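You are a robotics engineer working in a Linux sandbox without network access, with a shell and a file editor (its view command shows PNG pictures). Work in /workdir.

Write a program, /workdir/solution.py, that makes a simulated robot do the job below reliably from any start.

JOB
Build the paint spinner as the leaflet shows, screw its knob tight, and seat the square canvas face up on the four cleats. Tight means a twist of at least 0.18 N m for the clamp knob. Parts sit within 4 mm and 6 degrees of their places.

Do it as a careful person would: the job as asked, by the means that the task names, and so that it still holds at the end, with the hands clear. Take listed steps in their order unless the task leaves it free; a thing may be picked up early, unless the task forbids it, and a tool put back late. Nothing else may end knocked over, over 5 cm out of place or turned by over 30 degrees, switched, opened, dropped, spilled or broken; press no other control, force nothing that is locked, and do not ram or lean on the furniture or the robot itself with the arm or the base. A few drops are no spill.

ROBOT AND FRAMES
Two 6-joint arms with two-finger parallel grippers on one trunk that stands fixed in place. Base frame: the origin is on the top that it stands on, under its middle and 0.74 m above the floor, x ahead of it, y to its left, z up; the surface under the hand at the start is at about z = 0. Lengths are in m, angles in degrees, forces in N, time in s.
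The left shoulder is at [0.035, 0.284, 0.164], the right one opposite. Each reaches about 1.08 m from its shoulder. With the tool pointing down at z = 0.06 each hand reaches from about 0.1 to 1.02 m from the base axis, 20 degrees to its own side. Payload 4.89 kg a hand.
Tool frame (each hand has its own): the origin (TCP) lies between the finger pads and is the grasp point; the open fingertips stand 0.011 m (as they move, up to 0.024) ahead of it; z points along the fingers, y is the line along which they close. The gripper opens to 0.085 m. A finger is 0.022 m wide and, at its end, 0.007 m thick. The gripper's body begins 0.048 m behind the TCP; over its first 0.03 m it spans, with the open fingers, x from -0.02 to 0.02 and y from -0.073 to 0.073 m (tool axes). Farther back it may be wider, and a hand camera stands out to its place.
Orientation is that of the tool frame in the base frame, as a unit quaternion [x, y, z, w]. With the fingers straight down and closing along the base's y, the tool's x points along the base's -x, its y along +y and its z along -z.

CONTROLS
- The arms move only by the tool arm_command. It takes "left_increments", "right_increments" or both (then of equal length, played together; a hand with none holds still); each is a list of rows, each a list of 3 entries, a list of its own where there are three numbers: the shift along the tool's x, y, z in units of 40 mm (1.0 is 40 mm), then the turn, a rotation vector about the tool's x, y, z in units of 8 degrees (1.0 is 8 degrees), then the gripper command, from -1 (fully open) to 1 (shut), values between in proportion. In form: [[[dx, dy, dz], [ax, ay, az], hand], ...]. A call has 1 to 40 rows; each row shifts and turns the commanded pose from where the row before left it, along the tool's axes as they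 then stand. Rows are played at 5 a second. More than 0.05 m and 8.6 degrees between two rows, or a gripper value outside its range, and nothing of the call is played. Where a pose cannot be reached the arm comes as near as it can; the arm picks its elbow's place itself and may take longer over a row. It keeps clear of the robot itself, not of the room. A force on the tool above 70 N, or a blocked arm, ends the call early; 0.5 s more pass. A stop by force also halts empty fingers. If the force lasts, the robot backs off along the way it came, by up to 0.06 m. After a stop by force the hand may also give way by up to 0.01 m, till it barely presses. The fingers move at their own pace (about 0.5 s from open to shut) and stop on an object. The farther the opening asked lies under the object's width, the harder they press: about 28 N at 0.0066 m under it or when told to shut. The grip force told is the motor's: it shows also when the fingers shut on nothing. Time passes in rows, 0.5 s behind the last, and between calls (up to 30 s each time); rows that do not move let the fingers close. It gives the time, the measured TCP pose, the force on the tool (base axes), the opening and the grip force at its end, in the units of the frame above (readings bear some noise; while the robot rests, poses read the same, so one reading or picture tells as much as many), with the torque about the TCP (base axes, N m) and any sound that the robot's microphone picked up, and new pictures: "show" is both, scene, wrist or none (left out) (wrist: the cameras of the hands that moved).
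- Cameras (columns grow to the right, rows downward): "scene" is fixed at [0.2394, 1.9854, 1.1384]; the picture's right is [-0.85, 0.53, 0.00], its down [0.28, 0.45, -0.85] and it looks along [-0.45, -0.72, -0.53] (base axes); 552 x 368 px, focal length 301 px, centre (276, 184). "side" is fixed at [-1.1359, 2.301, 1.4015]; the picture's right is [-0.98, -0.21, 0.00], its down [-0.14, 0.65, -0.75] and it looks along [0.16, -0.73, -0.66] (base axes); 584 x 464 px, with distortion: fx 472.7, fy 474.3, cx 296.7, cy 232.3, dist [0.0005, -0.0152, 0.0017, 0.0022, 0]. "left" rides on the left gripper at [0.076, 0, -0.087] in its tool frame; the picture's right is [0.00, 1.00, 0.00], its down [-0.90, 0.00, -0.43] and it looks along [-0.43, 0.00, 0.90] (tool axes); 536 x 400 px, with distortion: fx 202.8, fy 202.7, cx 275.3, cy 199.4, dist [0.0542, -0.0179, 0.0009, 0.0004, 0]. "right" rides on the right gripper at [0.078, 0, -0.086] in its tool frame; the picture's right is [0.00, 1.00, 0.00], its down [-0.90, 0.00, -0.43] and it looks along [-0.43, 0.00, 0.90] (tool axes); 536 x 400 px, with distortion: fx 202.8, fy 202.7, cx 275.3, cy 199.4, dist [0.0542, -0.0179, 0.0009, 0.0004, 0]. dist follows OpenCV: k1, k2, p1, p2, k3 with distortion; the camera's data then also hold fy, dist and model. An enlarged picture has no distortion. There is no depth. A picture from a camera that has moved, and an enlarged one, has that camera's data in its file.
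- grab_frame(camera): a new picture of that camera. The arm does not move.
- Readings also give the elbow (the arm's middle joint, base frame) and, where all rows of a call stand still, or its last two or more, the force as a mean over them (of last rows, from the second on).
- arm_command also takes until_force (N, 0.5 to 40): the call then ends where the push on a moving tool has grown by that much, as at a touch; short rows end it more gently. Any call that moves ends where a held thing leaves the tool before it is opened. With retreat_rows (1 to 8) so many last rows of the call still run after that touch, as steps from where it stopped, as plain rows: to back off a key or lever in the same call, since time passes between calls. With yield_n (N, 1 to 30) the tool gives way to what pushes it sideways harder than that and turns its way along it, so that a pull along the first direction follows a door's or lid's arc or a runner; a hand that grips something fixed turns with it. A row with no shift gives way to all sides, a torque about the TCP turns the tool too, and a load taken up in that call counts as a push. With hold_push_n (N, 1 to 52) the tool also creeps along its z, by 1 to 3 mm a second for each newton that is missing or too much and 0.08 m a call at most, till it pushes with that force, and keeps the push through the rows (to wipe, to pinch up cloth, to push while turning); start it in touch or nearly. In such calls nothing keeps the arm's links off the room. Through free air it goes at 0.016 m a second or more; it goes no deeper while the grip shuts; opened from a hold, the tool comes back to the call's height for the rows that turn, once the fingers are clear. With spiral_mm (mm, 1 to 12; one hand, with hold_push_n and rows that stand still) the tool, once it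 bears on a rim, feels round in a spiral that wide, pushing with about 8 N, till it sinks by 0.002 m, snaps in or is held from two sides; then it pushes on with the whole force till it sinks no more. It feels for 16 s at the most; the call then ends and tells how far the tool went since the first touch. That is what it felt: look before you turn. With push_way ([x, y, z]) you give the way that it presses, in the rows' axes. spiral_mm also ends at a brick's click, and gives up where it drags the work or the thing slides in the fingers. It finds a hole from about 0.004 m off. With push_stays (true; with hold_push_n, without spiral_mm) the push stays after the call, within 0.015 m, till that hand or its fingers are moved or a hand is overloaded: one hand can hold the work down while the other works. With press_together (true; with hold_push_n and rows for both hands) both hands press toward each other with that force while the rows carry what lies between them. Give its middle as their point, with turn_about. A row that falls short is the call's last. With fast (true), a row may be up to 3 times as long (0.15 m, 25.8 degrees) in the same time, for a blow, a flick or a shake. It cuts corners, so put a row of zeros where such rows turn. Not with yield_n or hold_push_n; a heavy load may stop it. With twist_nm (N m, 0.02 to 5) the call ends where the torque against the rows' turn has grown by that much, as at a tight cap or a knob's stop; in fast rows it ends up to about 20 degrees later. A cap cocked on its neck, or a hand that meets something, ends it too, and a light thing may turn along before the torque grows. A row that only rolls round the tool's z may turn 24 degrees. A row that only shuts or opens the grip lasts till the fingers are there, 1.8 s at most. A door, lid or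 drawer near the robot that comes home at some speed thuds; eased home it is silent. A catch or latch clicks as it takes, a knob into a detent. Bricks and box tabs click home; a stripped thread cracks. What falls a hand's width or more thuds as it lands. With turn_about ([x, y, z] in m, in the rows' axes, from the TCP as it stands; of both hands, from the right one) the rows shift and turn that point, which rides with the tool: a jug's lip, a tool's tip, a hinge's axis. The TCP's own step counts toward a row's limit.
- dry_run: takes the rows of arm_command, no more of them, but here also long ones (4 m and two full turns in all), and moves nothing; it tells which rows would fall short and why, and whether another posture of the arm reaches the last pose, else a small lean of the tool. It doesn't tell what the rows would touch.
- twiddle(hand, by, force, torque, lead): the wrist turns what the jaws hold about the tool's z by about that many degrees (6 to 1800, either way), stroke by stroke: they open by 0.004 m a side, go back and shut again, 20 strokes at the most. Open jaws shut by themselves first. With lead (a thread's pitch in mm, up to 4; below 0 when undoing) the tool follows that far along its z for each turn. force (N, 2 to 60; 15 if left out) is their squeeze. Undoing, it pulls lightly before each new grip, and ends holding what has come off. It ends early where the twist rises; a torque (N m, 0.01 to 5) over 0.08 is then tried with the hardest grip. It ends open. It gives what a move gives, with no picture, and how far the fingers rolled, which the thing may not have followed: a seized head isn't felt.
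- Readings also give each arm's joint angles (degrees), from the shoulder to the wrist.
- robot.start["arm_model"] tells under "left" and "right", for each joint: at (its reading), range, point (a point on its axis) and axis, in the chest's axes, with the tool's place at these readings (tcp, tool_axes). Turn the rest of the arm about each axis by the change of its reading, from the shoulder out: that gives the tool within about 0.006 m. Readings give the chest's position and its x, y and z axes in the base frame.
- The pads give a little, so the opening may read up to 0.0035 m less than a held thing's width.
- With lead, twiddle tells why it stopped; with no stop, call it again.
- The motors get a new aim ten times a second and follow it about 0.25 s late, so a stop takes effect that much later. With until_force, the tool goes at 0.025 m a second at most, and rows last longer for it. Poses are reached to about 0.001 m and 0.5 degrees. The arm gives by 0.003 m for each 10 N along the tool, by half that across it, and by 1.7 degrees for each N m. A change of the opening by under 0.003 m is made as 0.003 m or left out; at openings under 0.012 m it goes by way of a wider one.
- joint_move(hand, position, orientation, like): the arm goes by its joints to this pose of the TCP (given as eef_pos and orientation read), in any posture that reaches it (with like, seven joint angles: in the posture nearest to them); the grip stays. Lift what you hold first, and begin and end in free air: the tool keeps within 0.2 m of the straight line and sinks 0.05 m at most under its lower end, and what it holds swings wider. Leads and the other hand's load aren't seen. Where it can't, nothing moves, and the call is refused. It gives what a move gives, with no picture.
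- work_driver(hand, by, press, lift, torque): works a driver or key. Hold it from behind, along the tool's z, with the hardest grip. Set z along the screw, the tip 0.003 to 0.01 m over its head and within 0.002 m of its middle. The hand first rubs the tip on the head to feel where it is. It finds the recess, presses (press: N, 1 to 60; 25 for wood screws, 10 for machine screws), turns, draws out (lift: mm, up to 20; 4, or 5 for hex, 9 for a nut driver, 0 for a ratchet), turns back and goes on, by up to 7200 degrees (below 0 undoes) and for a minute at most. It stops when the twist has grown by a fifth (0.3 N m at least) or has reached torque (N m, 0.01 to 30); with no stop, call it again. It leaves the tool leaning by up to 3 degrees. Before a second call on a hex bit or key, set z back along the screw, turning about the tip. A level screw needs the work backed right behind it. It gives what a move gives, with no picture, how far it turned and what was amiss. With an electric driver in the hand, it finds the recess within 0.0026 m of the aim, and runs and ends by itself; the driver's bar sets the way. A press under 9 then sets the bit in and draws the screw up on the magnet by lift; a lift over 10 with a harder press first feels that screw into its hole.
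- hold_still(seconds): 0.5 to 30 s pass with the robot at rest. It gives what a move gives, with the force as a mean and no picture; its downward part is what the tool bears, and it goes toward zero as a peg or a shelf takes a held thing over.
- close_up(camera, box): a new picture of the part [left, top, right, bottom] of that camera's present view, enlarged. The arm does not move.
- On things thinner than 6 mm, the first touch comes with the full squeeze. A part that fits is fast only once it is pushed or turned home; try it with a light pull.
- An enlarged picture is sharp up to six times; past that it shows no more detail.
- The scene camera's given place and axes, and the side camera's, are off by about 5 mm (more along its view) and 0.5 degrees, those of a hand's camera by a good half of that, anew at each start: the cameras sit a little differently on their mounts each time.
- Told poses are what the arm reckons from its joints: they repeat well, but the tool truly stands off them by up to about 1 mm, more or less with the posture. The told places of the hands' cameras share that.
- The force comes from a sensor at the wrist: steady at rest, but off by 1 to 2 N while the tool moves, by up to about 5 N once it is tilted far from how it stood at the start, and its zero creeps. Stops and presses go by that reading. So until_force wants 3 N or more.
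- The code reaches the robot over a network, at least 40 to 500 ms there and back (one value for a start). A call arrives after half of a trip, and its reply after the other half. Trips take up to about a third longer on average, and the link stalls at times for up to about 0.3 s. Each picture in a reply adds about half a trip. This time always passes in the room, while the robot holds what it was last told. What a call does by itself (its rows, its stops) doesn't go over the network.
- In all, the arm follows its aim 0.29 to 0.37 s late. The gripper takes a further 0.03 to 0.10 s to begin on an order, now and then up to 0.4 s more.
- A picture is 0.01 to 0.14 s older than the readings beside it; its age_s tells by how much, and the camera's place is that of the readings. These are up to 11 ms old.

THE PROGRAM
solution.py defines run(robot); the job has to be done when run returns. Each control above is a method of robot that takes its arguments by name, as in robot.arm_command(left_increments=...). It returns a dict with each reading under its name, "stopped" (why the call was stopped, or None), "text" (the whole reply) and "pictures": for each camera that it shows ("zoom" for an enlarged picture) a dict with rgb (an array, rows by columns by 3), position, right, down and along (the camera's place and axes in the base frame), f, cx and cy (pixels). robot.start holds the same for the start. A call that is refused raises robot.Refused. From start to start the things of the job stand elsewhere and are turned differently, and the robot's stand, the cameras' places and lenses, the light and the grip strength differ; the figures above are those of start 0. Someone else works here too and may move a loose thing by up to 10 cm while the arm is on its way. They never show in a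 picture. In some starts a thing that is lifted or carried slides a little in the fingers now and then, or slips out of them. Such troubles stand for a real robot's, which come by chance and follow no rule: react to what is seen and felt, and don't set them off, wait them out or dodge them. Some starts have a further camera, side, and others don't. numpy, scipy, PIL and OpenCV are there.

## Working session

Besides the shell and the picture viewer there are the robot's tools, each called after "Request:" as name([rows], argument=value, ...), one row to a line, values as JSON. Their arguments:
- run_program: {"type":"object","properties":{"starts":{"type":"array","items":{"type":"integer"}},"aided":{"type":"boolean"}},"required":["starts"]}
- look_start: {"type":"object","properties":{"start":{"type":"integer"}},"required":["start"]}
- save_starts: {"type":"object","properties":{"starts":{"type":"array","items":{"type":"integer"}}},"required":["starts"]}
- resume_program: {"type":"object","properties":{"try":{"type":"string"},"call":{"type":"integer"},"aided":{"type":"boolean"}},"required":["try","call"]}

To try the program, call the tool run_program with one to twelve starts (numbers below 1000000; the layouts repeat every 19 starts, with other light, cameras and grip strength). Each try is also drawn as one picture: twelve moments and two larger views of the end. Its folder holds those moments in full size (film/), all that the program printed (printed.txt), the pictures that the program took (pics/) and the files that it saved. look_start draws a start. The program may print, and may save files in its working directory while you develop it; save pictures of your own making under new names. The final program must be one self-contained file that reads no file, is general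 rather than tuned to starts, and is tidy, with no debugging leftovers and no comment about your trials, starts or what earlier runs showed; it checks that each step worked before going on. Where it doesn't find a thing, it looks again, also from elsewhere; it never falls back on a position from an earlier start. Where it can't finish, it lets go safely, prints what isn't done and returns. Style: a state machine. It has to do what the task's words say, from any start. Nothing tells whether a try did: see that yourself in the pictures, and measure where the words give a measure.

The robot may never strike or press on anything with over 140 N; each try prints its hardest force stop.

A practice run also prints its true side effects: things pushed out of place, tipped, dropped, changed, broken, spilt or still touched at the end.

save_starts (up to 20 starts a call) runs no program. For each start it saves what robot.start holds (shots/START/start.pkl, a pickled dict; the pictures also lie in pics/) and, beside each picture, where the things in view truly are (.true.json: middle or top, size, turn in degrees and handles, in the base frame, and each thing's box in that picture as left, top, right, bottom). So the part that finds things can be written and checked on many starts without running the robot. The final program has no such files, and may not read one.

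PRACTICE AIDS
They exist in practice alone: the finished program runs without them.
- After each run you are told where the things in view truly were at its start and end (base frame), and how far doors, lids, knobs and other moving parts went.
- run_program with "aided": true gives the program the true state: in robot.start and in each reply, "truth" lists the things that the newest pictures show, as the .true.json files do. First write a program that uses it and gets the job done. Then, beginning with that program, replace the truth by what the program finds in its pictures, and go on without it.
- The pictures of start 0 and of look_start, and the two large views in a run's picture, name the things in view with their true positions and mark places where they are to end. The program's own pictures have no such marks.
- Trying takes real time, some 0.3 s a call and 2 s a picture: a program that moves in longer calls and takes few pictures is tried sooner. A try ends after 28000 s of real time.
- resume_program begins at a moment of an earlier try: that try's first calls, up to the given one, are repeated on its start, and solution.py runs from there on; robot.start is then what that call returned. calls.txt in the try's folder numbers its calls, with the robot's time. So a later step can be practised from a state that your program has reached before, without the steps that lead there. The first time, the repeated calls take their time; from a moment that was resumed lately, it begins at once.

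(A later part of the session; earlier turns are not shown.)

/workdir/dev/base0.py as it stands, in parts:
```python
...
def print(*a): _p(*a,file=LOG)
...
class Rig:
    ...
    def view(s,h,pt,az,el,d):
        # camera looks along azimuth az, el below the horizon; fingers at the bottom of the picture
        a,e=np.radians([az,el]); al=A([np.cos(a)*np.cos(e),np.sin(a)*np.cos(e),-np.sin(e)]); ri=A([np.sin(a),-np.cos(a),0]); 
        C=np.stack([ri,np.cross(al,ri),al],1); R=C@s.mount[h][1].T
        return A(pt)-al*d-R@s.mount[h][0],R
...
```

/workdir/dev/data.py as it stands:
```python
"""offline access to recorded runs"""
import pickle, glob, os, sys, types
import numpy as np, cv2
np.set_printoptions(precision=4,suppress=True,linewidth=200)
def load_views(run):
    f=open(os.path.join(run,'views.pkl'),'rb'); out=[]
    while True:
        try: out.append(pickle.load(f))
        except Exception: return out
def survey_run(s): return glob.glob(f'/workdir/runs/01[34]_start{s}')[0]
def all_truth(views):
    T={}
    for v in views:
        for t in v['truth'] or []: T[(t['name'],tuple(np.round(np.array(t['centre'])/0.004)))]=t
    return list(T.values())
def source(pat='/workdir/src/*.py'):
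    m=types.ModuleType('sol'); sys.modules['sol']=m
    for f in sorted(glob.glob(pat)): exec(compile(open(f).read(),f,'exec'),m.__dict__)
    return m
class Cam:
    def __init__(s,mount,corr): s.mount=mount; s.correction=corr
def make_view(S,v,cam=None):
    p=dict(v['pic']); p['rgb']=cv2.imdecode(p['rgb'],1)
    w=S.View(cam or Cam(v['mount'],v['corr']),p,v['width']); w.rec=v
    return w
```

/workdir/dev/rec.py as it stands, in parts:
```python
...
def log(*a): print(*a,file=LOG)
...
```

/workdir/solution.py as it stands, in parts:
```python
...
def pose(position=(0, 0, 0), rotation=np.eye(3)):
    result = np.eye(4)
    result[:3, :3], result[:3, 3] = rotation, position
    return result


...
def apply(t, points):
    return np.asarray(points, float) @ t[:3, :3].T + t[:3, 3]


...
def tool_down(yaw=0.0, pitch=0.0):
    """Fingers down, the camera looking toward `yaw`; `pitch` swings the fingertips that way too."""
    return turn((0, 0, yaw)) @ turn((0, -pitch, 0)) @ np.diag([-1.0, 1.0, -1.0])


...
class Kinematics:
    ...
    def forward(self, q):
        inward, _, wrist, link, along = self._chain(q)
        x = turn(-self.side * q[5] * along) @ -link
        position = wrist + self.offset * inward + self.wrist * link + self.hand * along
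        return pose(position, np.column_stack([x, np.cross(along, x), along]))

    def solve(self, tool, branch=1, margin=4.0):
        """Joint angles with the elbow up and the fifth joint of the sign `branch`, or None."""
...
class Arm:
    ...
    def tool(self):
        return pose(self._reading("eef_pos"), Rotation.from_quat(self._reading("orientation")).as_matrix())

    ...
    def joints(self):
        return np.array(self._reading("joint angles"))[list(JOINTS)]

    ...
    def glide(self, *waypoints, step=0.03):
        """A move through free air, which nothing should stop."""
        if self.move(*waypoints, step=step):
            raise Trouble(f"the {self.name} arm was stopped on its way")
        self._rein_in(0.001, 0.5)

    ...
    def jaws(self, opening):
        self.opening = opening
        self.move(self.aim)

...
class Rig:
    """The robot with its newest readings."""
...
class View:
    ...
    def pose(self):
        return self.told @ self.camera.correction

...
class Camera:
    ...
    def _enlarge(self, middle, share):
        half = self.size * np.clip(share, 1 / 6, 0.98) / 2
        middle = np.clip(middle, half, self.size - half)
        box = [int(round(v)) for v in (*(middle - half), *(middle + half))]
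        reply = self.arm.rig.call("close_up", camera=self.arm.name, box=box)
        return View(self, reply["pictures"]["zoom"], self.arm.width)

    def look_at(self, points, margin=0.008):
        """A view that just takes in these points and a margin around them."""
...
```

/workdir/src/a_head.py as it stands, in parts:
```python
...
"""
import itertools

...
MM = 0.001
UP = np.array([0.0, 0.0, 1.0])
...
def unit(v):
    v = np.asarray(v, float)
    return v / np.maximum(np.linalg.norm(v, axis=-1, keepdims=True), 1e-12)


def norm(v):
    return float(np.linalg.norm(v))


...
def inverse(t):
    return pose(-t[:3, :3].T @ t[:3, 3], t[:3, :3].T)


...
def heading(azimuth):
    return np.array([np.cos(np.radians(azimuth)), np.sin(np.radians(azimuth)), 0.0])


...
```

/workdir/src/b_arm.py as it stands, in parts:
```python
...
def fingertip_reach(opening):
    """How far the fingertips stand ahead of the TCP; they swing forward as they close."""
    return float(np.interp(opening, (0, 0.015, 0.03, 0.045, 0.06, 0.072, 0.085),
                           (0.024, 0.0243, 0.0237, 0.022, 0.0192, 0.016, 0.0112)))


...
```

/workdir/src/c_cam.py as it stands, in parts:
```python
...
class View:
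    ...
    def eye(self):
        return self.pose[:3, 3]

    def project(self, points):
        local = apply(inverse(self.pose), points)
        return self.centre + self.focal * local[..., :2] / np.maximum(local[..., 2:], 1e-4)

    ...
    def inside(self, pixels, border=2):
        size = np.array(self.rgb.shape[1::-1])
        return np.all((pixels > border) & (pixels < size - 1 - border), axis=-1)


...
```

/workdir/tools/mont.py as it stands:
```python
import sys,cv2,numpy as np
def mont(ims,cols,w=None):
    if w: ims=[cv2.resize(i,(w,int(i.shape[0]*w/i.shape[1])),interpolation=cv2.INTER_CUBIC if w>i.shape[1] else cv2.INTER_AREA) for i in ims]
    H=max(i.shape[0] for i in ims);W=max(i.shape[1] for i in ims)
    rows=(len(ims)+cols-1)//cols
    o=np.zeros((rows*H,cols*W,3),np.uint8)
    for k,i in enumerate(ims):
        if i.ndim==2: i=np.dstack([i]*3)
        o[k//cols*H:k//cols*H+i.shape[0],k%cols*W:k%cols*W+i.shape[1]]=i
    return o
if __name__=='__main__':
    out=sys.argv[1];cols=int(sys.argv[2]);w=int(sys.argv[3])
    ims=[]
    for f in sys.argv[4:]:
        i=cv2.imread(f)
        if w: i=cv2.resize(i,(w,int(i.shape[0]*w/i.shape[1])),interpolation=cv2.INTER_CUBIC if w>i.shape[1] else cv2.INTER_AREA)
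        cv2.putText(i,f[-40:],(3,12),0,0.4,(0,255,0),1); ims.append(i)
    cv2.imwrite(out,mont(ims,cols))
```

View /tmp/m.png

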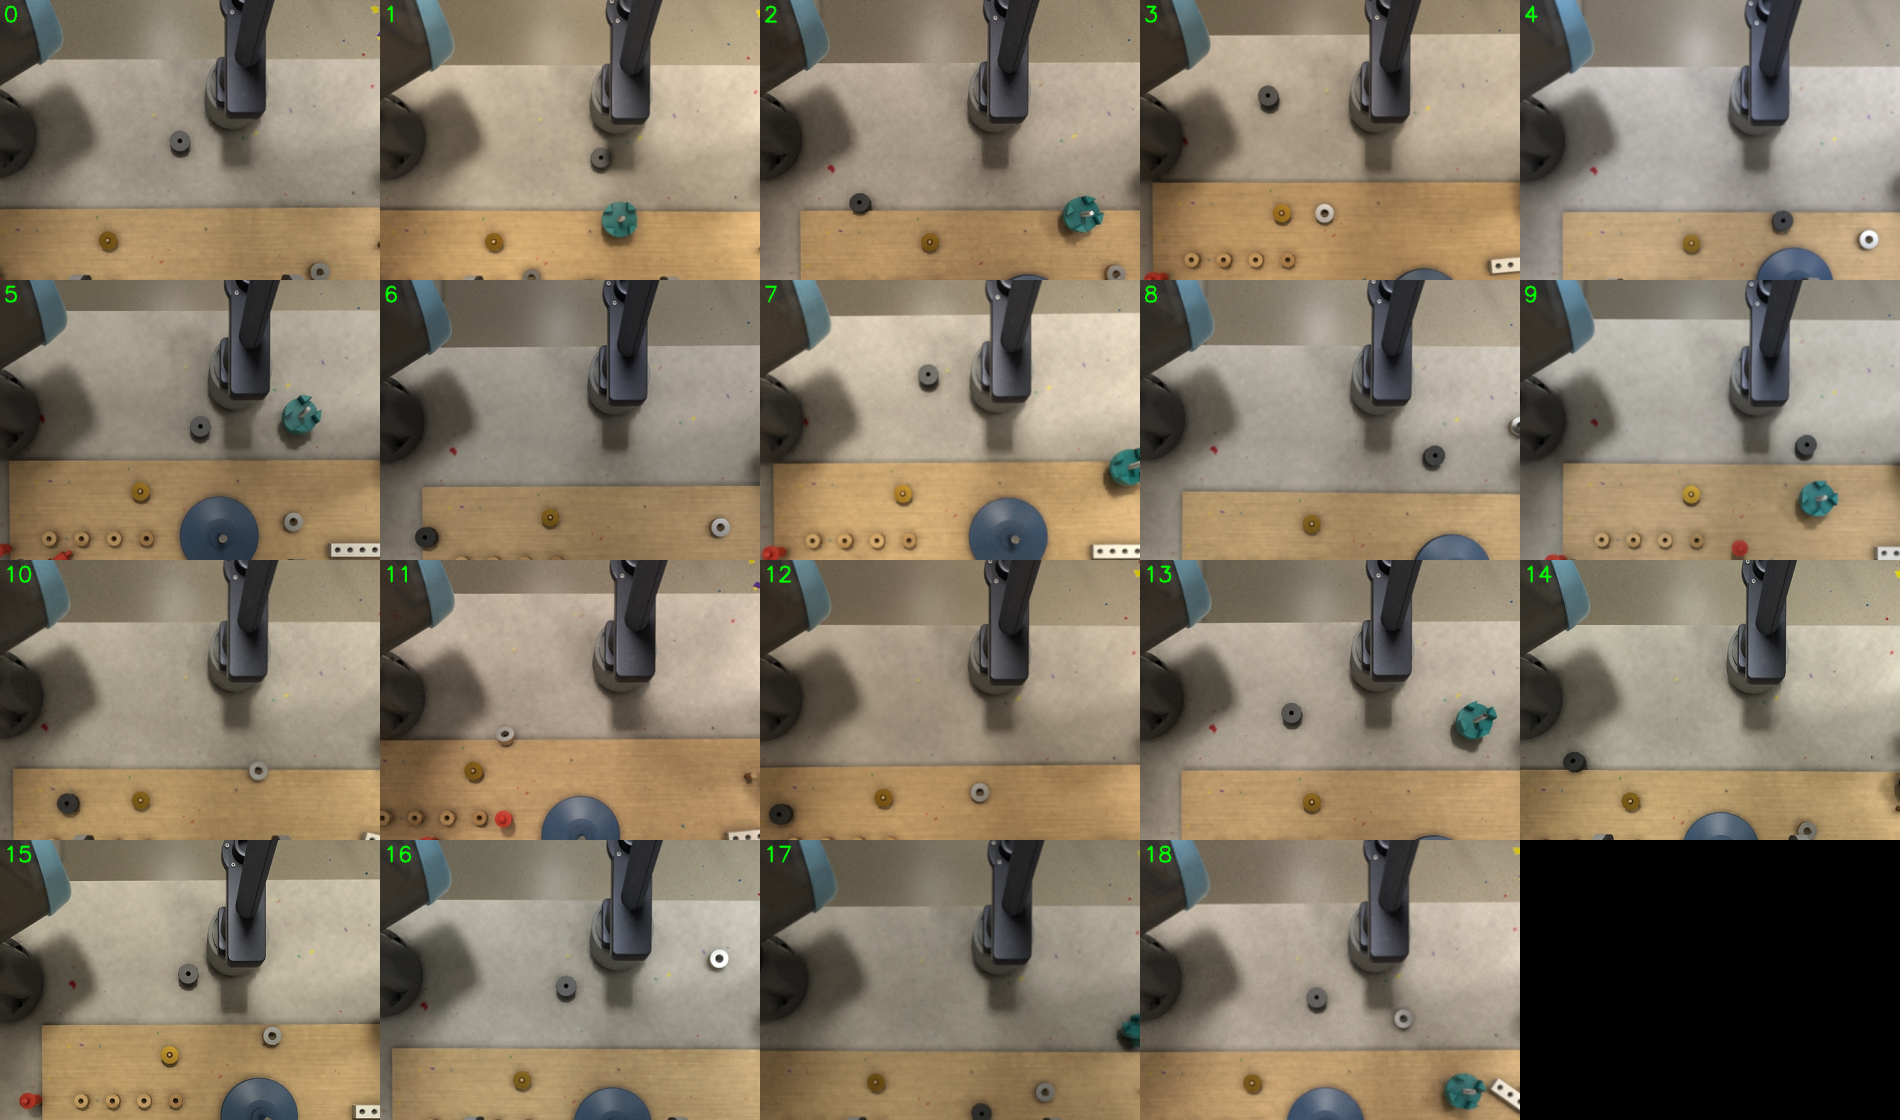

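```bash
cd /workdir
python3 - <<'E'
import pickle,numpy as np
s=pickle.load(open('/workdir/shots/0/start.pkl','rb'))
for h in('left','right'): print(s['arm_model'][h]['range'], s['arm_model'][h]['point'][0])
for i in range(20):
    s=pickle.load(open(f'/workdir/shots/{i}/start.pkl','rb')); print(i,np.round(s['left_eef_pos'],2),np.round(s['right_eef_pos'],2),np.round(s['pictures']['scene']['position'],2), np.round(s['pictures']['side']['position'],2) if 'side' in s['pictures'] else '')
E
cat > dev/x_hand.py <<'E'
def run(robot):
    rig=Rig(robot); L,R=rig.arms
    def go(a,p,Rm):
        T=pose(p,Rm); q0,q1=a.joints,a.model.solve(T); log(a.name,p,q1)
        a.glide(*[a.model.forward(q0*(1-k)+q1*k) for k in np.linspace(0.1,1,10)],step=0.045)
    go(L,[0.42,0.38,0.36],tool_down()); go(R,[0.42,-0.38,0.36],tool_down())
    TAG[0]='pole'
    go(R,[0.35,-0.1,0.40],tool_down(-20,-75)); R.camera._enlarge(R.camera.centre,0.98)
    go(R,[0.12,-0.17,0.33],tool_down(-70,-40)); R.camera._enlarge(R.camera.centre,0.98)
    TAG[0]='hand'
    go(R,[0.40,-0.12,0.30],tool_down(0,0))
    go(L,[0.40,0.10,0.36],tool_down(90,-55))
    for yaw,w in ((0,0.085),(-90,0.085),(-90,0.03),(90,0.03)):
        go(R,[0.40,-0.12,0.30],tool_down(yaw,0)); R.jaws(w); L.camera.look_at(apply(R.tool,[[0,0,-0.1]]),0.13); log('TOOL',R.tool.tolist(),R.joints.tolist())
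E
cat src/[abc]_*.py dev/rec.py dev/x_hand.py > solution.py
python3 tools/mont.py /tmp/m.png 3 620 shots/{0,2,4,9,11,15}/pics/000_scene.png
```

```text
[[-170.0, 170.0], [-95.0, 112.0], [0.0, 0.0], [2.0, 164.0], [-66.0, 273.0], [-170.0, 170.0], [-175.0, 175.0]] [0.06, 0.42, 0.0]
[[-170.0, 170.0], [-95.0, 112.0], [0.0, 0.0], [2.0, 164.0], [-66.0, 273.0], [-170.0, 170.0], [-175.0, 175.0]] [0.06, -0.42, 0.0]
0 [0.61 0.18 0.26] [ 0.65 -0.48  0.32] [0.24 1.99 1.14] [-1.14  2.3   1.4 ]
1 [0.55 0.1  0.31] [ 0.57 -0.33  0.35] [-0.1  -0.    0.84] [ 0.41 -0.58  1.43]
2 [0.49 0.27 0.32] [ 0.57 -0.2   0.27] [-0.55  2.02  1.43] [0.59 1.73 1.18]
3 [0.52 0.22 0.34] [ 0.63 -0.28  0.26] [0.43 2.18 1.44] [-0.95  2.1   1.24]
4 [0.61 0.39 0.27] [ 0.54 -0.15  0.3 ] [-0.09  0.01  0.84] [0.22 2.23 0.79]
5 [0.51 0.23 0.36] [ 0.64 -0.33  0.28] [ 0.46 -0.51  1.5 ] [-1.52 -0.43  1.57]
6 [0.6  0.31 0.28] [ 0.53 -0.18  0.27] [-0.58  1.92  1.54] [0.39 1.56 1.54]
7 [0.61 0.25 0.31] [ 0.53 -0.17  0.26] [-0.1   0.    0.84] [0.42 2.1  0.74]
8 [0.55 0.5  0.3 ] [ 0.47 -0.02  0.29] [-1.08  1.82  1.5 ] [0.03 2.04 1.23]
9 [0.52 0.22 0.29] [ 0.54 -0.15  0.29] [-0.1   0.01  0.84] [0.18 1.84 1.39]
10 [0.57 0.22 0.32] [ 0.58 -0.39  0.28] [0.47 2.56 1.54] [-1.29  2.67  1.54]
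11 [0.55 0.12 0.31] [ 0.61 -0.48  0.34] [-0.1  -0.01  0.84] [0.29 1.74 1.33]
12 [0.6  0.29 0.27] [ 0.51 -0.23  0.29] [-1.19  2.    1.14] [0.06 2.02 1.14]
13 [0.55 0.35 0.27] [ 0.55 -0.11  0.31] [-0.6   2.16  1.22] [-1.63 -0.55  1.22]
14 [0.53 0.17 0.28] [ 0.56 -0.29  0.28] [-0.79  2.34  1.41] [0.41 1.73 1.22]
15 [0.6  0.44 0.3 ] [ 0.55 -0.1   0.3 ] [-0.1   0.01  0.84] [0.45 2.95 0.88]
16 [0.53 0.18 0.36] [ 0.52 -0.38  0.32] [-0.1   0.01  0.84] [0.46 1.81 1.12]
17 [0.53 0.18 0.26] [ 0.56 -0.31  0.27] [-0.1  -0.01  0.84] [0.35 2.11 0.46]
18 [0.55 0.09 0.33] [ 0.51 -0.33  0.27] [0.45 1.78 1.11] [-0.85  2.76  1.48]
19 [0.47 0.09 0.35] [ 0.49 -0.34  0.28] [0.5  2.41 0.52] [-1.25  2.85  1.08]
```

View /tmp/m.png

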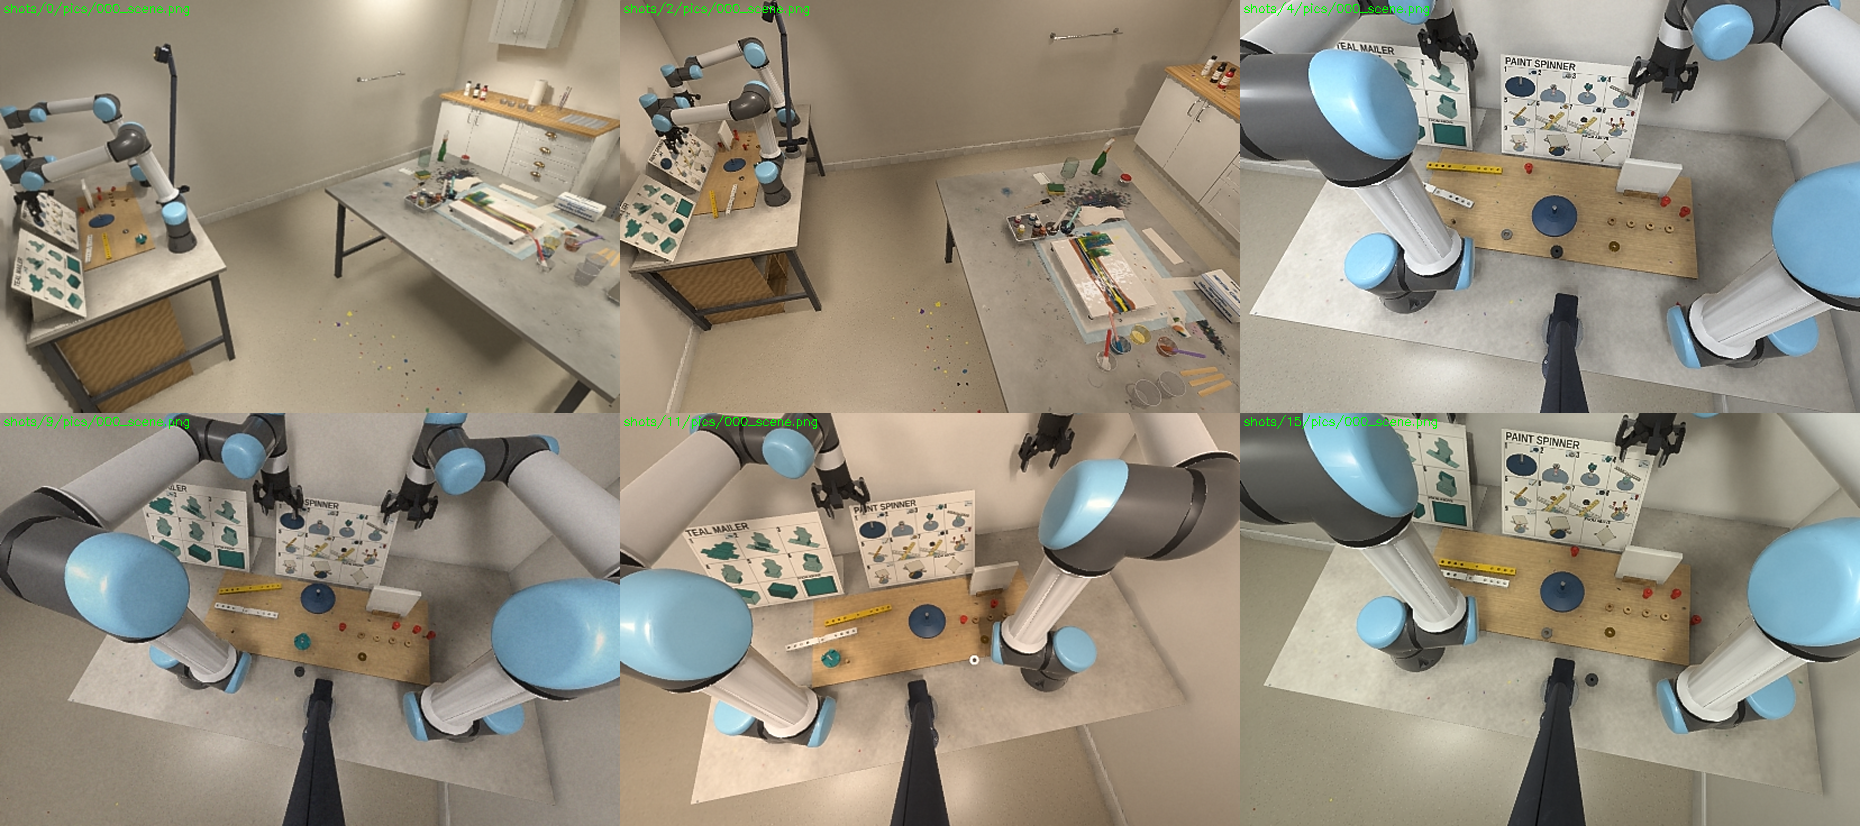

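```bash
cd /workdir && cat > dev/x_hand.py <<'E'
def run(robot):
    rig=Rig(robot); L,R=rig.arms
    def go(a,p,Rm):
        T=pose(p,Rm); q0,q1=a.joints,a.model.solve(T); log(a.name,p,q1)
        a.glide(*[a.model.forward(q0*(1-k)+q1*k) for k in np.linspace(0.1,1,10)],step=0.045)
    go(L,[0.42,0.38,0.36],tool_down()); go(R,[0.42,-0.38,0.36],tool_down())
    TAG[0]='pole'
    go(R,[0.32,-0.05,0.30],tool_down(0,-75)); R.camera._enlarge(R.camera.centre,0.98)
    go(R,[0.06,-0.19,0.22],tool_down(100,0)); R.camera._enlarge(R.camera.centre,0.98)
    go(R,[0.25,-0.2,0.25],tool_down(-45,-65)); R.camera._enlarge(R.camera.centre,0.98)
    TAG[0]='hand'
    go(R,[0.33,-0.08,0.30],tool_down(0,0))
    go(L,[0.33,0.20,0.28],tool_down(90,-65))
    for yaw,w in ((0,0.085),(-90,0.085),(-90,0.03),(90,0.03)):
        go(R,[0.30,-0.06,0.14],tool_down(yaw,0)); R.jaws(w); L.camera.look_at(apply(R.tool,[[0,0,-0.09]]),0.13); log('TOOL',R.tool.tolist(),R.joints.tolist())
    L.camera._enlarge(R.camera.centre,0.98)
E
cat src/[abc]_*.py dev/rec.py dev/x_hand.py > solution.py
```

```text
(no output)
```

Request:
run_program(starts=[4], aided=true)

```text
start 4: the program crashed; ended at 15 s after 5 calls; force stops 0; side effects: none; picture: runs/015_start4/film.png
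truly, at the start (base frame, m): spinner foot middle [0.32, 0.065, 0.037], turned -90.0 degrees; thrust bearing middle [0.238, 0.192, 0.014], turned -71.0 degrees; spinner hub middle [0.204, 0.37, 0.039], turned -35.0 degrees; lower arm middle [0.346, 0.432, 0.015], turned 75.0 degrees; upper arm middle [0.445, 0.376, 0.015], turned -86.0 degrees; brass washer middle [0.245, -0.115, 0.019], turned -90.0 degrees; canvas cleat middle [0.461, 0.167, 0.033], turned -105.0 degrees; canvas cleat middle [0.402, -0.254, 0.033], turned 4.0 degrees; canvas cleat middle [0.494, -0.184, 0.033], turned -19.0 degrees; canvas cleat middle [0.375, -0.308, 0.033], turned 175.0 degrees; square canvas middle [0.44, -0.185, 0.085], turned -90.0 degrees; clamp knob middle [0.206, 0.042, 0.017], turned -63.0 degrees; mailer leaflet middle [0.624, 0.585, 0.133], turned -90.0 degrees; spinner leaflet middle [0.63, 0.065, 0.133], turned -90.0 degrees; spinner board middle [0.355, 0.065, 0.017], turned -90.0 degrees
truly, at the end (base frame, m): spinner foot middle [0.32, 0.065, 0.037], turned -90.0 degrees; thrust bearing middle [0.238, 0.192, 0.014], turned -71.0 degrees; spinner hub middle [0.204, 0.37, 0.039], turned -35.0 degrees; lower arm middle [0.346, 0.432, 0.015], turned 75.0 degrees; upper arm middle [0.445, 0.376, 0.015], turned -86.0 degrees; brass washer middle [0.245, -0.115, 0.019], turned -90.0 degrees; canvas cleat middle [0.461, 0.167, 0.033], turned -105.0 degrees; canvas cleat middle [0.402, -0.254, 0.033], turned 4.0 degrees; canvas cleat middle [0.375, -0.308, 0.033], turned 175.0 degrees; square canvas middle [0.44, -0.185, 0.085], turned -90.0 degrees; clamp knob middle [0.206, 0.042, 0.017], turned -63.0 degrees; mailer leaflet middle [0.624, 0.585, 0.133], turned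 -90.0 degrees; spinner board middle [0.355, 0.065, 0.017], turned -90.0 degrees
Traceback (most recent call last):
  File "solution.py", line 428, in run
    go(R,[0.06,-0.19,0.22],tool_down(100,0)); R.camera._enlarge(R.camera.centre,0.98)
    ~~^^^^^^^^^^^^^^^^^^^^^^^^^^^^^^^^^^^^^^
  File "solution.py", line 424, in go
    a.glide(*[a.model.forward(q0*(1-k)+q1*k) for k in np.linspace(0.1,1,10)],step=0.045)
    ~~~~~~~^^^^^^^^^^^^^^^^^^^^^^^^^^^^^^^^^^^^^^^^^^^^^^^^^^^^^^^^^^^^^^^^^^^^^^^^^^^^^
  File "solution.py", line 271, in glide
    raise Trouble(f"the {self.name} arm was stopped on its way")
<run_path>.Trouble: the right arm was stopped on its way
```

```bash
cd /workdir && cat runs/015_start4/log.txt | cut -c1-600; ls runs/015_start4/pics | grep zoom; tail -3 runs/015_start4/calls.txt | cut -c1-300
```

```text
left [0.42, 0.38, 0.36] [-15.3555 -21.1244 105.0576  83.9332  90.     -15.3555]
right [0.42, -0.38, 0.36] [-15.3854 -21.1163 105.0379  83.9216  90.     -15.3854]
right [0.32, -0.05, 0.3] [24.2861 26.7847 75.7318 28.8979 66.5918  6.6612]
right [0.06, -0.19, 0.22] [ 54.3204 -45.8805 135.5727  89.6922  90.     -45.6796]
  #5 arm_com right {} [0.067, -0.1704, 0.2297] F [0.3, 0.3, -0.9] w 0.0851 stopped in row 20 (right hand): the arm was blocked (forearm on something outside); the commanded pose is now the measured one ['the right forearm leant on something, up to 98 N', 'hardest press of base, trunk or arm so far: 65 N', 'stops so far: 1']
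005_zoom.json
005_zoom.png
3 8.9 s arm_command
4 9.0 s close_up
5 14.7 s arm_command
```

```bash
cd /workdir && cat > /tmp/t.py <<'E'
import sys,pickle; sys.path.insert(0,'/workdir/dev'); sys.path.insert(0,'/workdir/tools')
from data import *
from mont import mont
ims=[]
for s,cam in ((4,'scene'),(11,'scene'),(1,'side')):
    p=pickle.load(open(f'/workdir/shots/{s}/start.pkl','rb'))['pictures'][cam]
    R=np.column_stack([p['right'],p['down'],p['along']])
    X,Y=np.meshgrid(np.arange(0.95,-0.25,-0.002),np.arange(0.1,-1.05,-0.002),indexing='ij')
    L=(np.dstack([X,Y,0*X])-p['position'])@R; f=L[...,:2]/L[...,2:]
    d=p.get('dist',[0]*5); r2=(f**2).sum(-1,keepdims=True); f=f*(1+d[0]*r2+d[1]*r2**2)
    uv=(f*p['f']+[p['cx'],p['cy']]).astype(np.float32)
    im=cv2.remap(p['rgb'][...,::-1].copy(),uv[...,0],uv[...,1],cv2.INTER_CUBIC)
    for y in np.arange(0,-1.01,-0.1): u=int((0.1-y)/0.002); cv2.line(im,(u,290),(u,310),(0,0,255)); cv2.putText(im,'%.1f'%y,(u-15,285),0,0.4,(0,0,255))
    for x in np.arange(-0.2,0.95,0.1): v=int((0.95-x)/0.002); cv2.line(im,(290,v),(310,v),(255,0,0)); cv2.putText(im,'%.1f'%x,(312,v+4),0,0.4,(255,0,0))
    ims.append(im)
cv2.imwrite('/tmp/m.png',mont(ims,3))
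E
python3 /tmp/t.py; sed -i 's/go(R,\[0.06,-0.19,0.22\],tool_down(100,0)); R.camera._enlarge(R.camera.centre,0.98)/go(R,[0.42,-0.38,0.36],tool_down()); go(L,[0.06,0.17,0.22],tool_down(-100,0)); L.camera._enlarge(R.camera.centre,0.98); go(L,[0.42,0.38,0.36],tool_down())/' dev/x_hand.py; cat src/[abc]_*.py dev/rec.py dev/x_hand.py > solution.py
```

```text
(no output)
```

View /tmp/m.png

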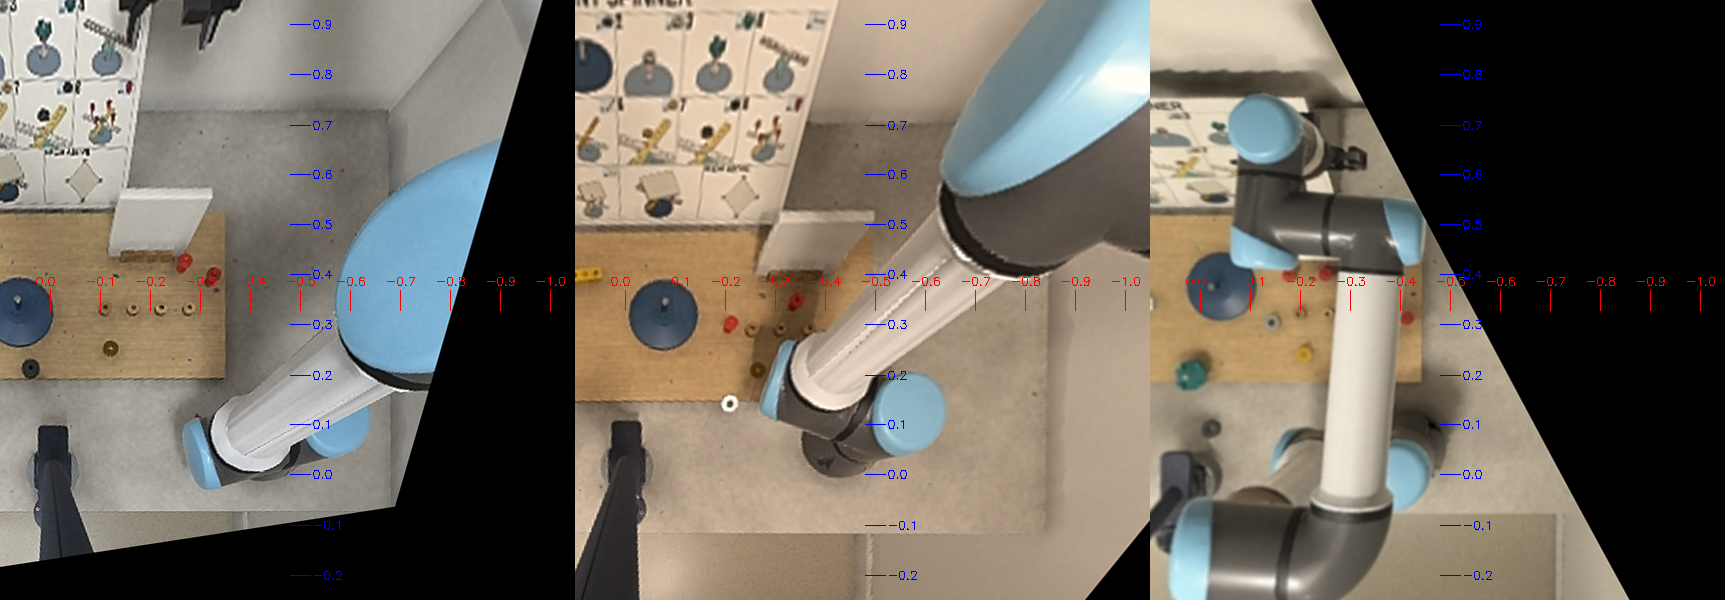

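Request:
run_program(starts=[4], aided=true)

```text
start 4: the program ran to its end; ended at 57 s after 25 calls; force stops 0; side effects: none; picture: runs/016_start4/film.png
truly, at the start (base frame, m): spinner foot middle [0.32, 0.065, 0.037], turned -90.0 degrees; thrust bearing middle [0.238, 0.192, 0.014], turned -71.0 degrees; spinner hub middle [0.204, 0.37, 0.039], turned -35.0 degrees; lower arm middle [0.346, 0.432, 0.015], turned 75.0 degrees; upper arm middle [0.445, 0.376, 0.015], turned -86.0 degrees; brass washer middle [0.245, -0.115, 0.019], turned -90.0 degrees; canvas cleat middle [0.461, 0.167, 0.033], turned -105.0 degrees; canvas cleat middle [0.402, -0.254, 0.033], turned 4.0 degrees; canvas cleat middle [0.494, -0.184, 0.033], turned -19.0 degrees; canvas cleat middle [0.375, -0.308, 0.033], turned 175.0 degrees; square canvas middle [0.44, -0.185, 0.085], turned -90.0 degrees; clamp knob middle [0.206, 0.042, 0.017], turned -63.0 degrees; mailer leaflet middle [0.624, 0.585, 0.133], turned -90.0 degrees; spinner leaflet middle [0.63, 0.065, 0.133], turned -90.0 degrees; spinner board middle [0.355, 0.065, 0.017], turned -90.0 degrees
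truly, at the end (base frame, m): spinner foot middle [0.32, 0.065, 0.037], turned -90.0 degrees; thrust bearing middle [0.238, 0.192, 0.014], turned -71.0 degrees; spinner hub middle [0.204, 0.37, 0.039], turned -35.0 degrees; lower arm middle [0.346, 0.432, 0.015], turned 75.0 degrees; upper arm middle [0.445, 0.376, 0.015], turned -86.0 degrees; brass washer middle [0.245, -0.115, 0.019], turned -90.0 degrees; canvas cleat middle [0.461, 0.167, 0.033], turned -105.0 degrees; canvas cleat middle [0.402, -0.254, 0.033], turned 4.0 degrees; canvas cleat middle [0.494, -0.184, 0.033], turned -19.0 degrees; canvas cleat middle [0.375, -0.308, 0.033], turned 175.0 degrees; square canvas middle [0.44, -0.185, 0.085], turned -90.0 degrees; clamp knob middle [0.206, 0.042, 0.017], turned -63.0 degrees; spinner board middle [0.355, 0.065, 0.017], turned -90.0 degrees; spinner leaflet middle [0.63, 0.065, 0.133], turned -90.0 degrees
```

```bash
cd /workdir
python3 tools/mont.py /tmp/m.png 4 480 runs/016_start4/pics/*_zoom.png
```

```text
(no output)
```

View /tmp/m.png

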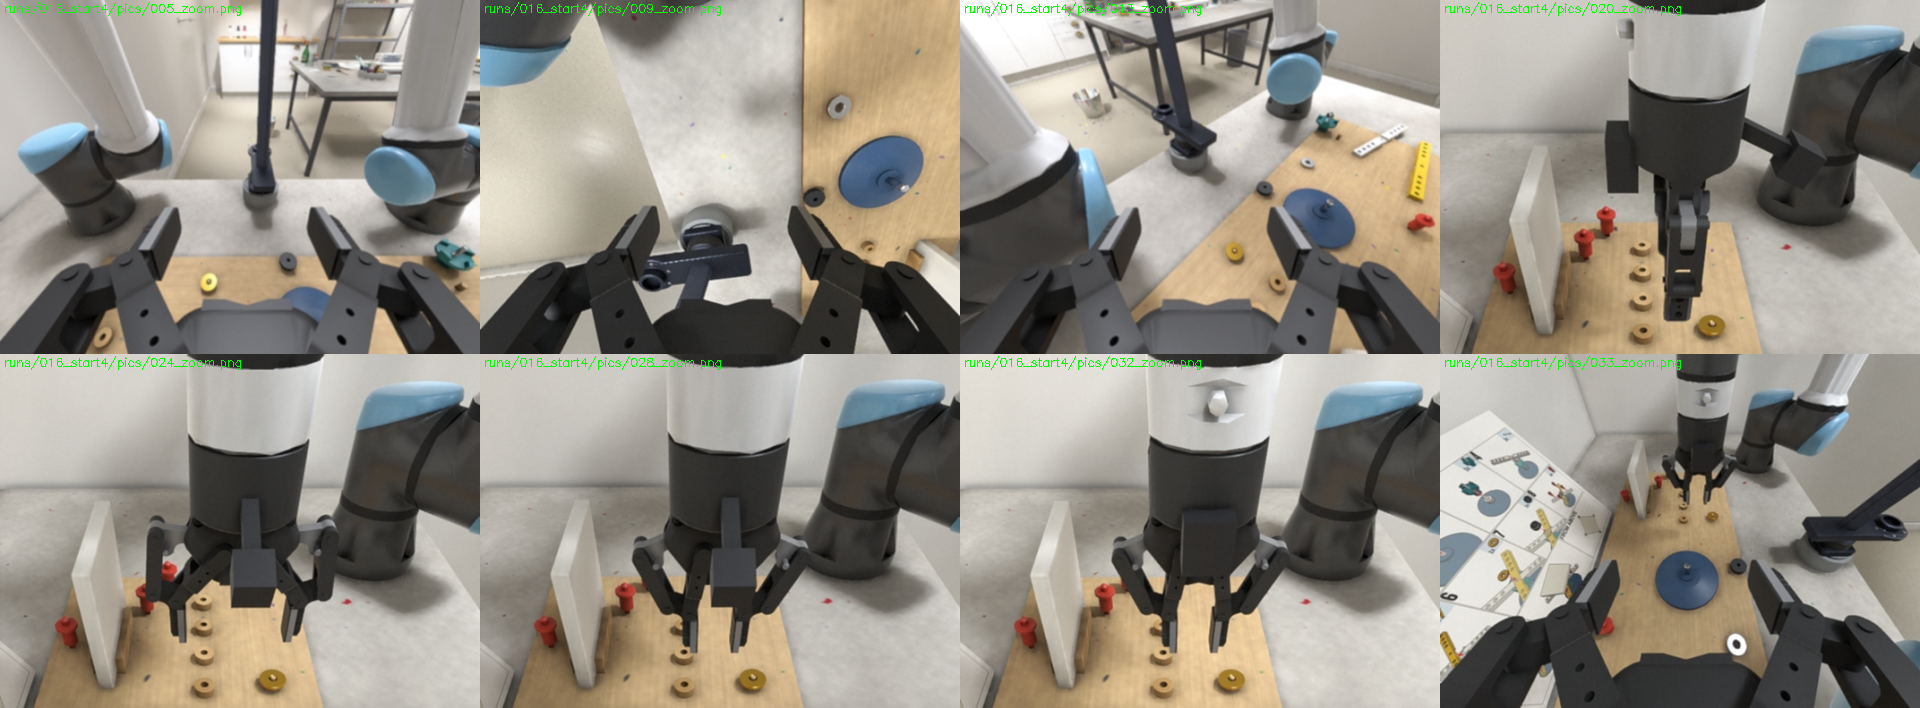

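```bash
cd /workdir && cat > src/d_shapes.py <<'E'


# ------------------------------------------------------------------------------------------ shapes

class Solid:
    """A convex body, given by its corners."""

    def __init__(self, corners):
        hull = ConvexHull(corners)
        self.corners, self.triangles = hull.points[hull.vertices], hull.points[hull.simplices]
        self.planes = hull.equations[np.unique(hull.equations.round(4), axis=0, return_index=True)[1]]
        self.middle = (self.corners.min(0) + self.corners.max(0)) / 2
        self.radius = np.linalg.norm(self.corners - self.middle, axis=1).max()

    def distance(self, points):
        """A lower bound of each point's distance; it is negative inside."""
        return (points @ self.planes[:, :3].T + self.planes[:, 3]).max(1)

    def hides(self, points, eye, grown):
        """Which points the body, grown all round by so much, hides from the eye."""
        here = points @ self.planes[:, :3].T + self.planes[:, 3] - grown
        slope = self.planes[:, :3] @ eye + self.planes[:, 3] - grown - here
        crossing = -here / np.where(np.abs(slope) < 1e-12, 1e-12, slope)
        enters = np.where(slope <= -1e-12, crossing, 0).max(1, initial=0)
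        return enters < np.where(slope > -1e-12, crossing, 1).min(1, initial=1)

    def edges(self):
        touches = np.abs(self.corners @ self.planes[:, :3].T + self.planes[:, 3]) < 1e-6
        return [(self.corners[a], self.corners[b]) for a, b in itertools.combinations(range(len(touches)), 2)
                if (touches[a] & touches[b]).sum() >= 2]

    def skin(self, spacing):
        """Points all over the surface."""
        points = [self.corners]
        for a, b, c in self.triangles:
            n = int(np.ceil(max(norm(b - a), norm(c - a), norm(c - b)) / spacing * 1.3))
            i, j = np.nonzero(np.add.outer(np.arange(n + 1), np.arange(n + 1)) <= n)
            points.append(a + np.outer(i / n, b - a) + np.outer(j / n, c - a))
        points = np.vstack(points)
        return points[np.unique(np.round(points / (0.7 * spacing)), axis=0, return_index=True)[1]]


def block(xs, ys, zs):
    """A box between the given bounds, in millimetres like the solids below."""
    return Solid(np.array(list(itertools.product(xs, ys, zs))) * MM)


def prism(outline, ends, axis=2):
    return Solid(np.array([np.insert(np.array(corner, float), axis, end) for corner in outline for end in ends]) * MM)


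def lathe(profile, at=(0, 0), sides=24):
    """A turned body; the profile lists (radius, height)."""
    rim = np.array([heading(a) for a in np.arange(sides) * 360 / sides])
    return Solid(np.vstack([rim * r + (*at, z) for r, z in profile]) * MM)


class Shape:
    """A rigid thing as convex solids, with the edges that show in pictures.

    `turned` are profiles about its z axis, `blocks` solids with sharp edges, `bulk` solids whose
    edges do not show; `rings` (x, radius, z) and `lines` are further edges, all in millimetres.
    """

    def __init__(self, name, colour=None, turned=(), blocks=(), bulk=(), rings=(), lines=(), symmetry=0):
        self.name, self.colour, self.symmetry = name, colour, symmetry
        self.solids = [lathe(profile) for profile in turned] + list(blocks) + list(bulk)
        self.corners = np.vstack([solid.corners for solid in self.solids])
        self.middle = (self.corners.min(0) + self.corners.max(0)) / 2
        self.height = self.corners[:, 2].max()
        self.radius = np.linalg.norm(self.corners - self.middle, axis=1).max()
        spacing = np.clip(self.radius / 14, 1.5 * MM, 4 * MM)
        points, tangents, flanks = [np.empty((0, 3))], [np.empty((0, 3))], [np.empty((0, 3))]
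        for x, r, z in np.array(list(rings) + [(0, *p) for profile in turned for p in profile]).reshape(-1, 3) * MM:
            count = max(16, int(2 * np.pi * r / spacing))
            rim = np.array([heading(a) for a in np.arange(count) * 360 / count])
            points.append(rim * r + (x, 0, z))
            tangents.append(np.cross(UP, rim))
        for a, b in [edge for solid in blocks for edge in solid.edges()] + list(np.array(lines) * MM):
            points.append(self._spread(a, b, spacing))
            tangents.append(np.tile(unit(b - a), (len(points[-1]), 1)))
        for profile in turned:
            for a, b in zip(np.array(profile[:-1]) * MM, np.array(profile[1:]) * MM):
                along = self._spread(a, b, spacing)
                flanks.append(np.c_[along, np.full(len(along), (b[0] - a[0]) / (b[1] - a[1]))])
        self.points, self.tangents, self.flanks = np.vstack(points), np.vstack(tangents), np.vstack(flanks)

    @staticmethod
    def _spread(a, b, spacing):
        count = int(round(norm(b - a) / spacing))
        return a + np.outer((np.arange(count) + 0.5) / max(count, 1), b - a)

    @functools.cached_property
    def skin(self):
        return np.vstack([solid.skin(0.012 if self.radius > 0.06 else 0.008) for solid in self.solids])

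    def outline(self, eye):
        """The points of its edges that show from this eye, and the edges' directions, in its frame."""
        r, z, slope = self.flanks.T
        cosine = (r + slope * (eye[2] - z)) / max(norm(eye[:2]), 1e-6)
        r, z, slope, cosine = (np.tile(v[np.abs(cosine) < 0.95], 2) for v in (r, z, slope, cosine))
        angle = np.arctan2(eye[1], eye[0]) + np.arccos(cosine) * np.repeat((-1, 1), len(r) // 2)
        rim = np.c_[np.cos(angle), np.sin(angle), 0 * angle]
        points = np.vstack([self.points, rim * r[:, None] + np.outer(z, UP)])
        tangents = np.vstack([self.tangents, unit(rim * slope[:, None] + UP)])
        shows = ~self.hides(points, eye, -0.06 * MM)
        return points[shows], tangents[shows]

    def hides(self, points, eye, grown):
        return np.any([solid.hides(points, eye, grown) for solid in self.solids], axis=0)

    def distance(self, points):
        return np.min([solid.distance(points) for solid in self.solids], axis=0)


CLEAT_HOLE = 68.6 * MM              # from the middle of an arm to its second hole
ARM_HOLES = (47.6, 68.6, 89.6, 110.6)
THREAD_PITCH = 1.25                 # mm


def arm_shape(name, colour, notch_up):
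    low, high = (0, 6) if notch_up else (6, 12)
    face = 12 if notch_up else 0
    sides = [((-122, 12 - face), (122, 12 - face)), ((-11.5, 6), (11.5, 6))]
    sides += [((s * x, z), (s * x2, z2)) for s in (-1, 1)
              for x, z, x2, z2 in ((11.5, face, 122, face), (122, 0, 122, 12), (11.5, 6, 11.5, face))]
    lines = [((x, y, z), (x2, y, z2)) for y in (-11, 11) for (x, z), (x2, z2) in sides]
    lines += [((s * x, -11, z), (s * x, 11, z)) for s in (-1, 1) for x, z in ((122, 0), (122, 12), (11.5, face))]
    return Shape(name, colour, symmetry=180, lines=lines,
                 bulk=[block((-122, -11.5), (-11, 11), (0, 12)), block((11.5, 122), (-11, 11), (0, 12)),
                       block((-12, 12), (-11, 11), (low, high))],
                 rings=[(s * x, r, z) for s in (-1, 1) for x in ARM_HOLES for r, z in ((5.5, 12), (4.3, 0))]
                 + [(0, 4.5, high), (0, 5.7, low)])


def square(half, z):
    corners = [(-half, -half, z), (half, -half, z), (half, half, z), (-half, half, z)]
    return list(zip(corners, corners[1:] + corners[:1]))


FOOT = Shape("foot", "blue", turned=[[(68, 0), (68, 6), (30, 18)], [(16, 18), (16, 24)],
                                     [(6, 24), (6, 54.8), (4.8, 56)]])
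BEARING = Shape("bearing", "grey", turned=[[(16, 0), (16, 10)]], rings=[(0, 7.5, 0), (0, 7.5, 10)])
HUB = Shape("hub", "teal", symmetry=90, rings=[(0, 7.5, 0)],
            turned=[[(15, 0), (15, 25)], [(29, 25), (29, 32)], [(4, 32), (4, 58.5), (3, 59.5)]],
            blocks=[prism([(11.5 * a, 11.5 * b), (26.5 * a, 11.5 * b), (11.5 * a, 26.5 * b)], (32, 42.5))
                    for a in (-1, 1) for b in (-1, 1)])
LOWER_ARM = arm_shape("lower arm", "white", notch_up=True)
UPPER_ARM = arm_shape("upper arm", "yellow", notch_up=False)
WASHER = Shape("washer", "yellow", turned=[[(15.5, 0), (15.5, 4)]], rings=[(0, 4.7, 0), (0, 4.7, 4)])
KNOB = Shape("knob", "grey", turned=[[(9, 0), (9, 4)], [(17.5, 4), (17.5, 16)]], rings=[(0, 5.2, 0), (0, 4.2, 16)])
CLEAT = Shape("cleat", "red", turned=[[(2.75, 0), (3.95, 1.5), (3.95, 11)], [(9.5, 11), (9.5, 34)],
                                      [(13.5, 34), (13.5, 38.5)], [(5, 38.5), (5, 45.3), (2.25, 48.3)]])
CANVAS = Shape("canvas", "white", symmetry=90, blocks=[block((-76, 76), (-76, 76), (0, 17))], lines=square(55, 0))

MAST = Shape("camera mast", bulk=[lathe([(48, 0), (48, 45), (35, 95)], sides=12), block((-75, 88), (-32, 32), (90, 135)),
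                                  prism([(-22, 100), (28, 100), (-90, 950), (-150, 950)], (-24, 24), axis=1)])


@functools.cache
def hand_shape(opening):
    """The gripper in its tool frame, opened to so many whole millimetres."""
    half, tip = opening / 2, fingertip_reach(opening * MM) / MM
    knuckle = np.interp(opening, (0, 45, 85), (55, 61, 62)), np.interp(opening, (0, 45, 85), (-63, -74, -87))
    pad = [(half, tip), (half + 7.5, tip), (half + 7.5, tip - 38), (half, tip - 38)]
    joint = [(half + 2, tip - 20), (half + 9, tip - 20), (half + 31, tip - 46), (half + 31, tip - 56), (half + 2, tip - 52)]
    links = [(half + 2, tip - 39), (half + 13, tip - 39), (half + 14, tip - 48), (19, -82), (6, -76)]
    lever = [(half + 19, tip - 50), (half + 31, tip - 50), (knuckle[0] + 7, knuckle[1] - 6), (30, -92), (30, -76)]
    fingers = [prism([(s * y, z) for y, z in outline], (-x, x), axis=0)
               for s in (-1, 1) for outline, x in ((pad, 11), (joint, 13.5), (links, 19.5), (lever, 14))]
    return Shape("hand", bulk=fingers + [block((-31, 31), (-39, 39), (-105, -66)), lathe([(40, -160), (40, -95)], sides=12),
                                         block((-59, -36), (-19, 19), (-126, -70)),
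                                         prism([(62, -90), (90, -76), (104, -104), (38, -136), (38, -116)], (-15, 15), axis=1)])
E
sed -i 's/^import itertools/import functools\nimport itertools/' src/a_head.py
cat >> dev/data.py <<'E'
sys.path.insert(0,'/workdir/tools')
from mont import mont
def draw_solids(S,im,view,shape,T,col=(0,255,0),k=1):
    for so in shape.solids:
        P=S.apply(T,so.skin(0.02)); P=P[S.apply(S.inverse(view.pose),P)[:,2]>0.01]
        if len(P)>2: cv2.polylines(im,[cv2.convexHull(((view.project(P)+.5)*k*16-8).astype(np.int32))],True,col,1,cv2.LINE_AA,4)
def draw_outline(S,im,view,shape,T,col=(0,255,0),k=1):
    P,_=shape.outline(S.apply(S.inverse(T),view.eye))
    for p in (view.project(S.apply(T,P))+.5)*k-.5:
        if abs(p).max()<5000: cv2.circle(im,(int(p[0]*16),int(p[1]*16)),14,col,-1,cv2.LINE_AA,4)
def bgr(view,k=1): return cv2.resize(view.rgb[...,::-1].copy(),None,fx=k,fy=k,interpolation=cv2.INTER_CUBIC)
def label(im,t,sc=0.6): cv2.putText(im,str(t),(4,int(28*sc)),0,sc,(0,0,0),3); cv2.putText(im,str(t),(4,int(28*sc)),0,sc,(0,255,0),1); return im
E
cat > /tmp/t.py <<'E'
import sys; sys.path.insert(0,'/workdir/dev')
from data import *
S=source(); V=[make_view(S,v) for v in load_views('/workdir/runs/016_start4')]
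tools=[eval(l[5:].replace(']] [',']],[')) for l in open('/workdir/runs/016_start4/log.txt') if l.startswith('TOOL')]
ims=[]
for i,v in enumerate(V):
    im=bgr(v)
    if i<3 or i==7: draw_solids(S,im,v,S.MAST,np.eye(4)); draw_solids(S,im,v,S.hand_shape(85),v.tool,(0,255,255))
    else: draw_solids(S,im,v,S.hand_shape([85,85,30,30][i-3]),np.array(tools[i-3][0]))
    ims.append(im)
cv2.imwrite('/tmp/m.png',mont([ims[i] for i in (0,1,7,3,4,5)],3,620))
print([len(S.hand_shape(w).skin) for w in (30,85)])
E
python3 /tmp/t.py
```

```text
[1662, 1710]
```

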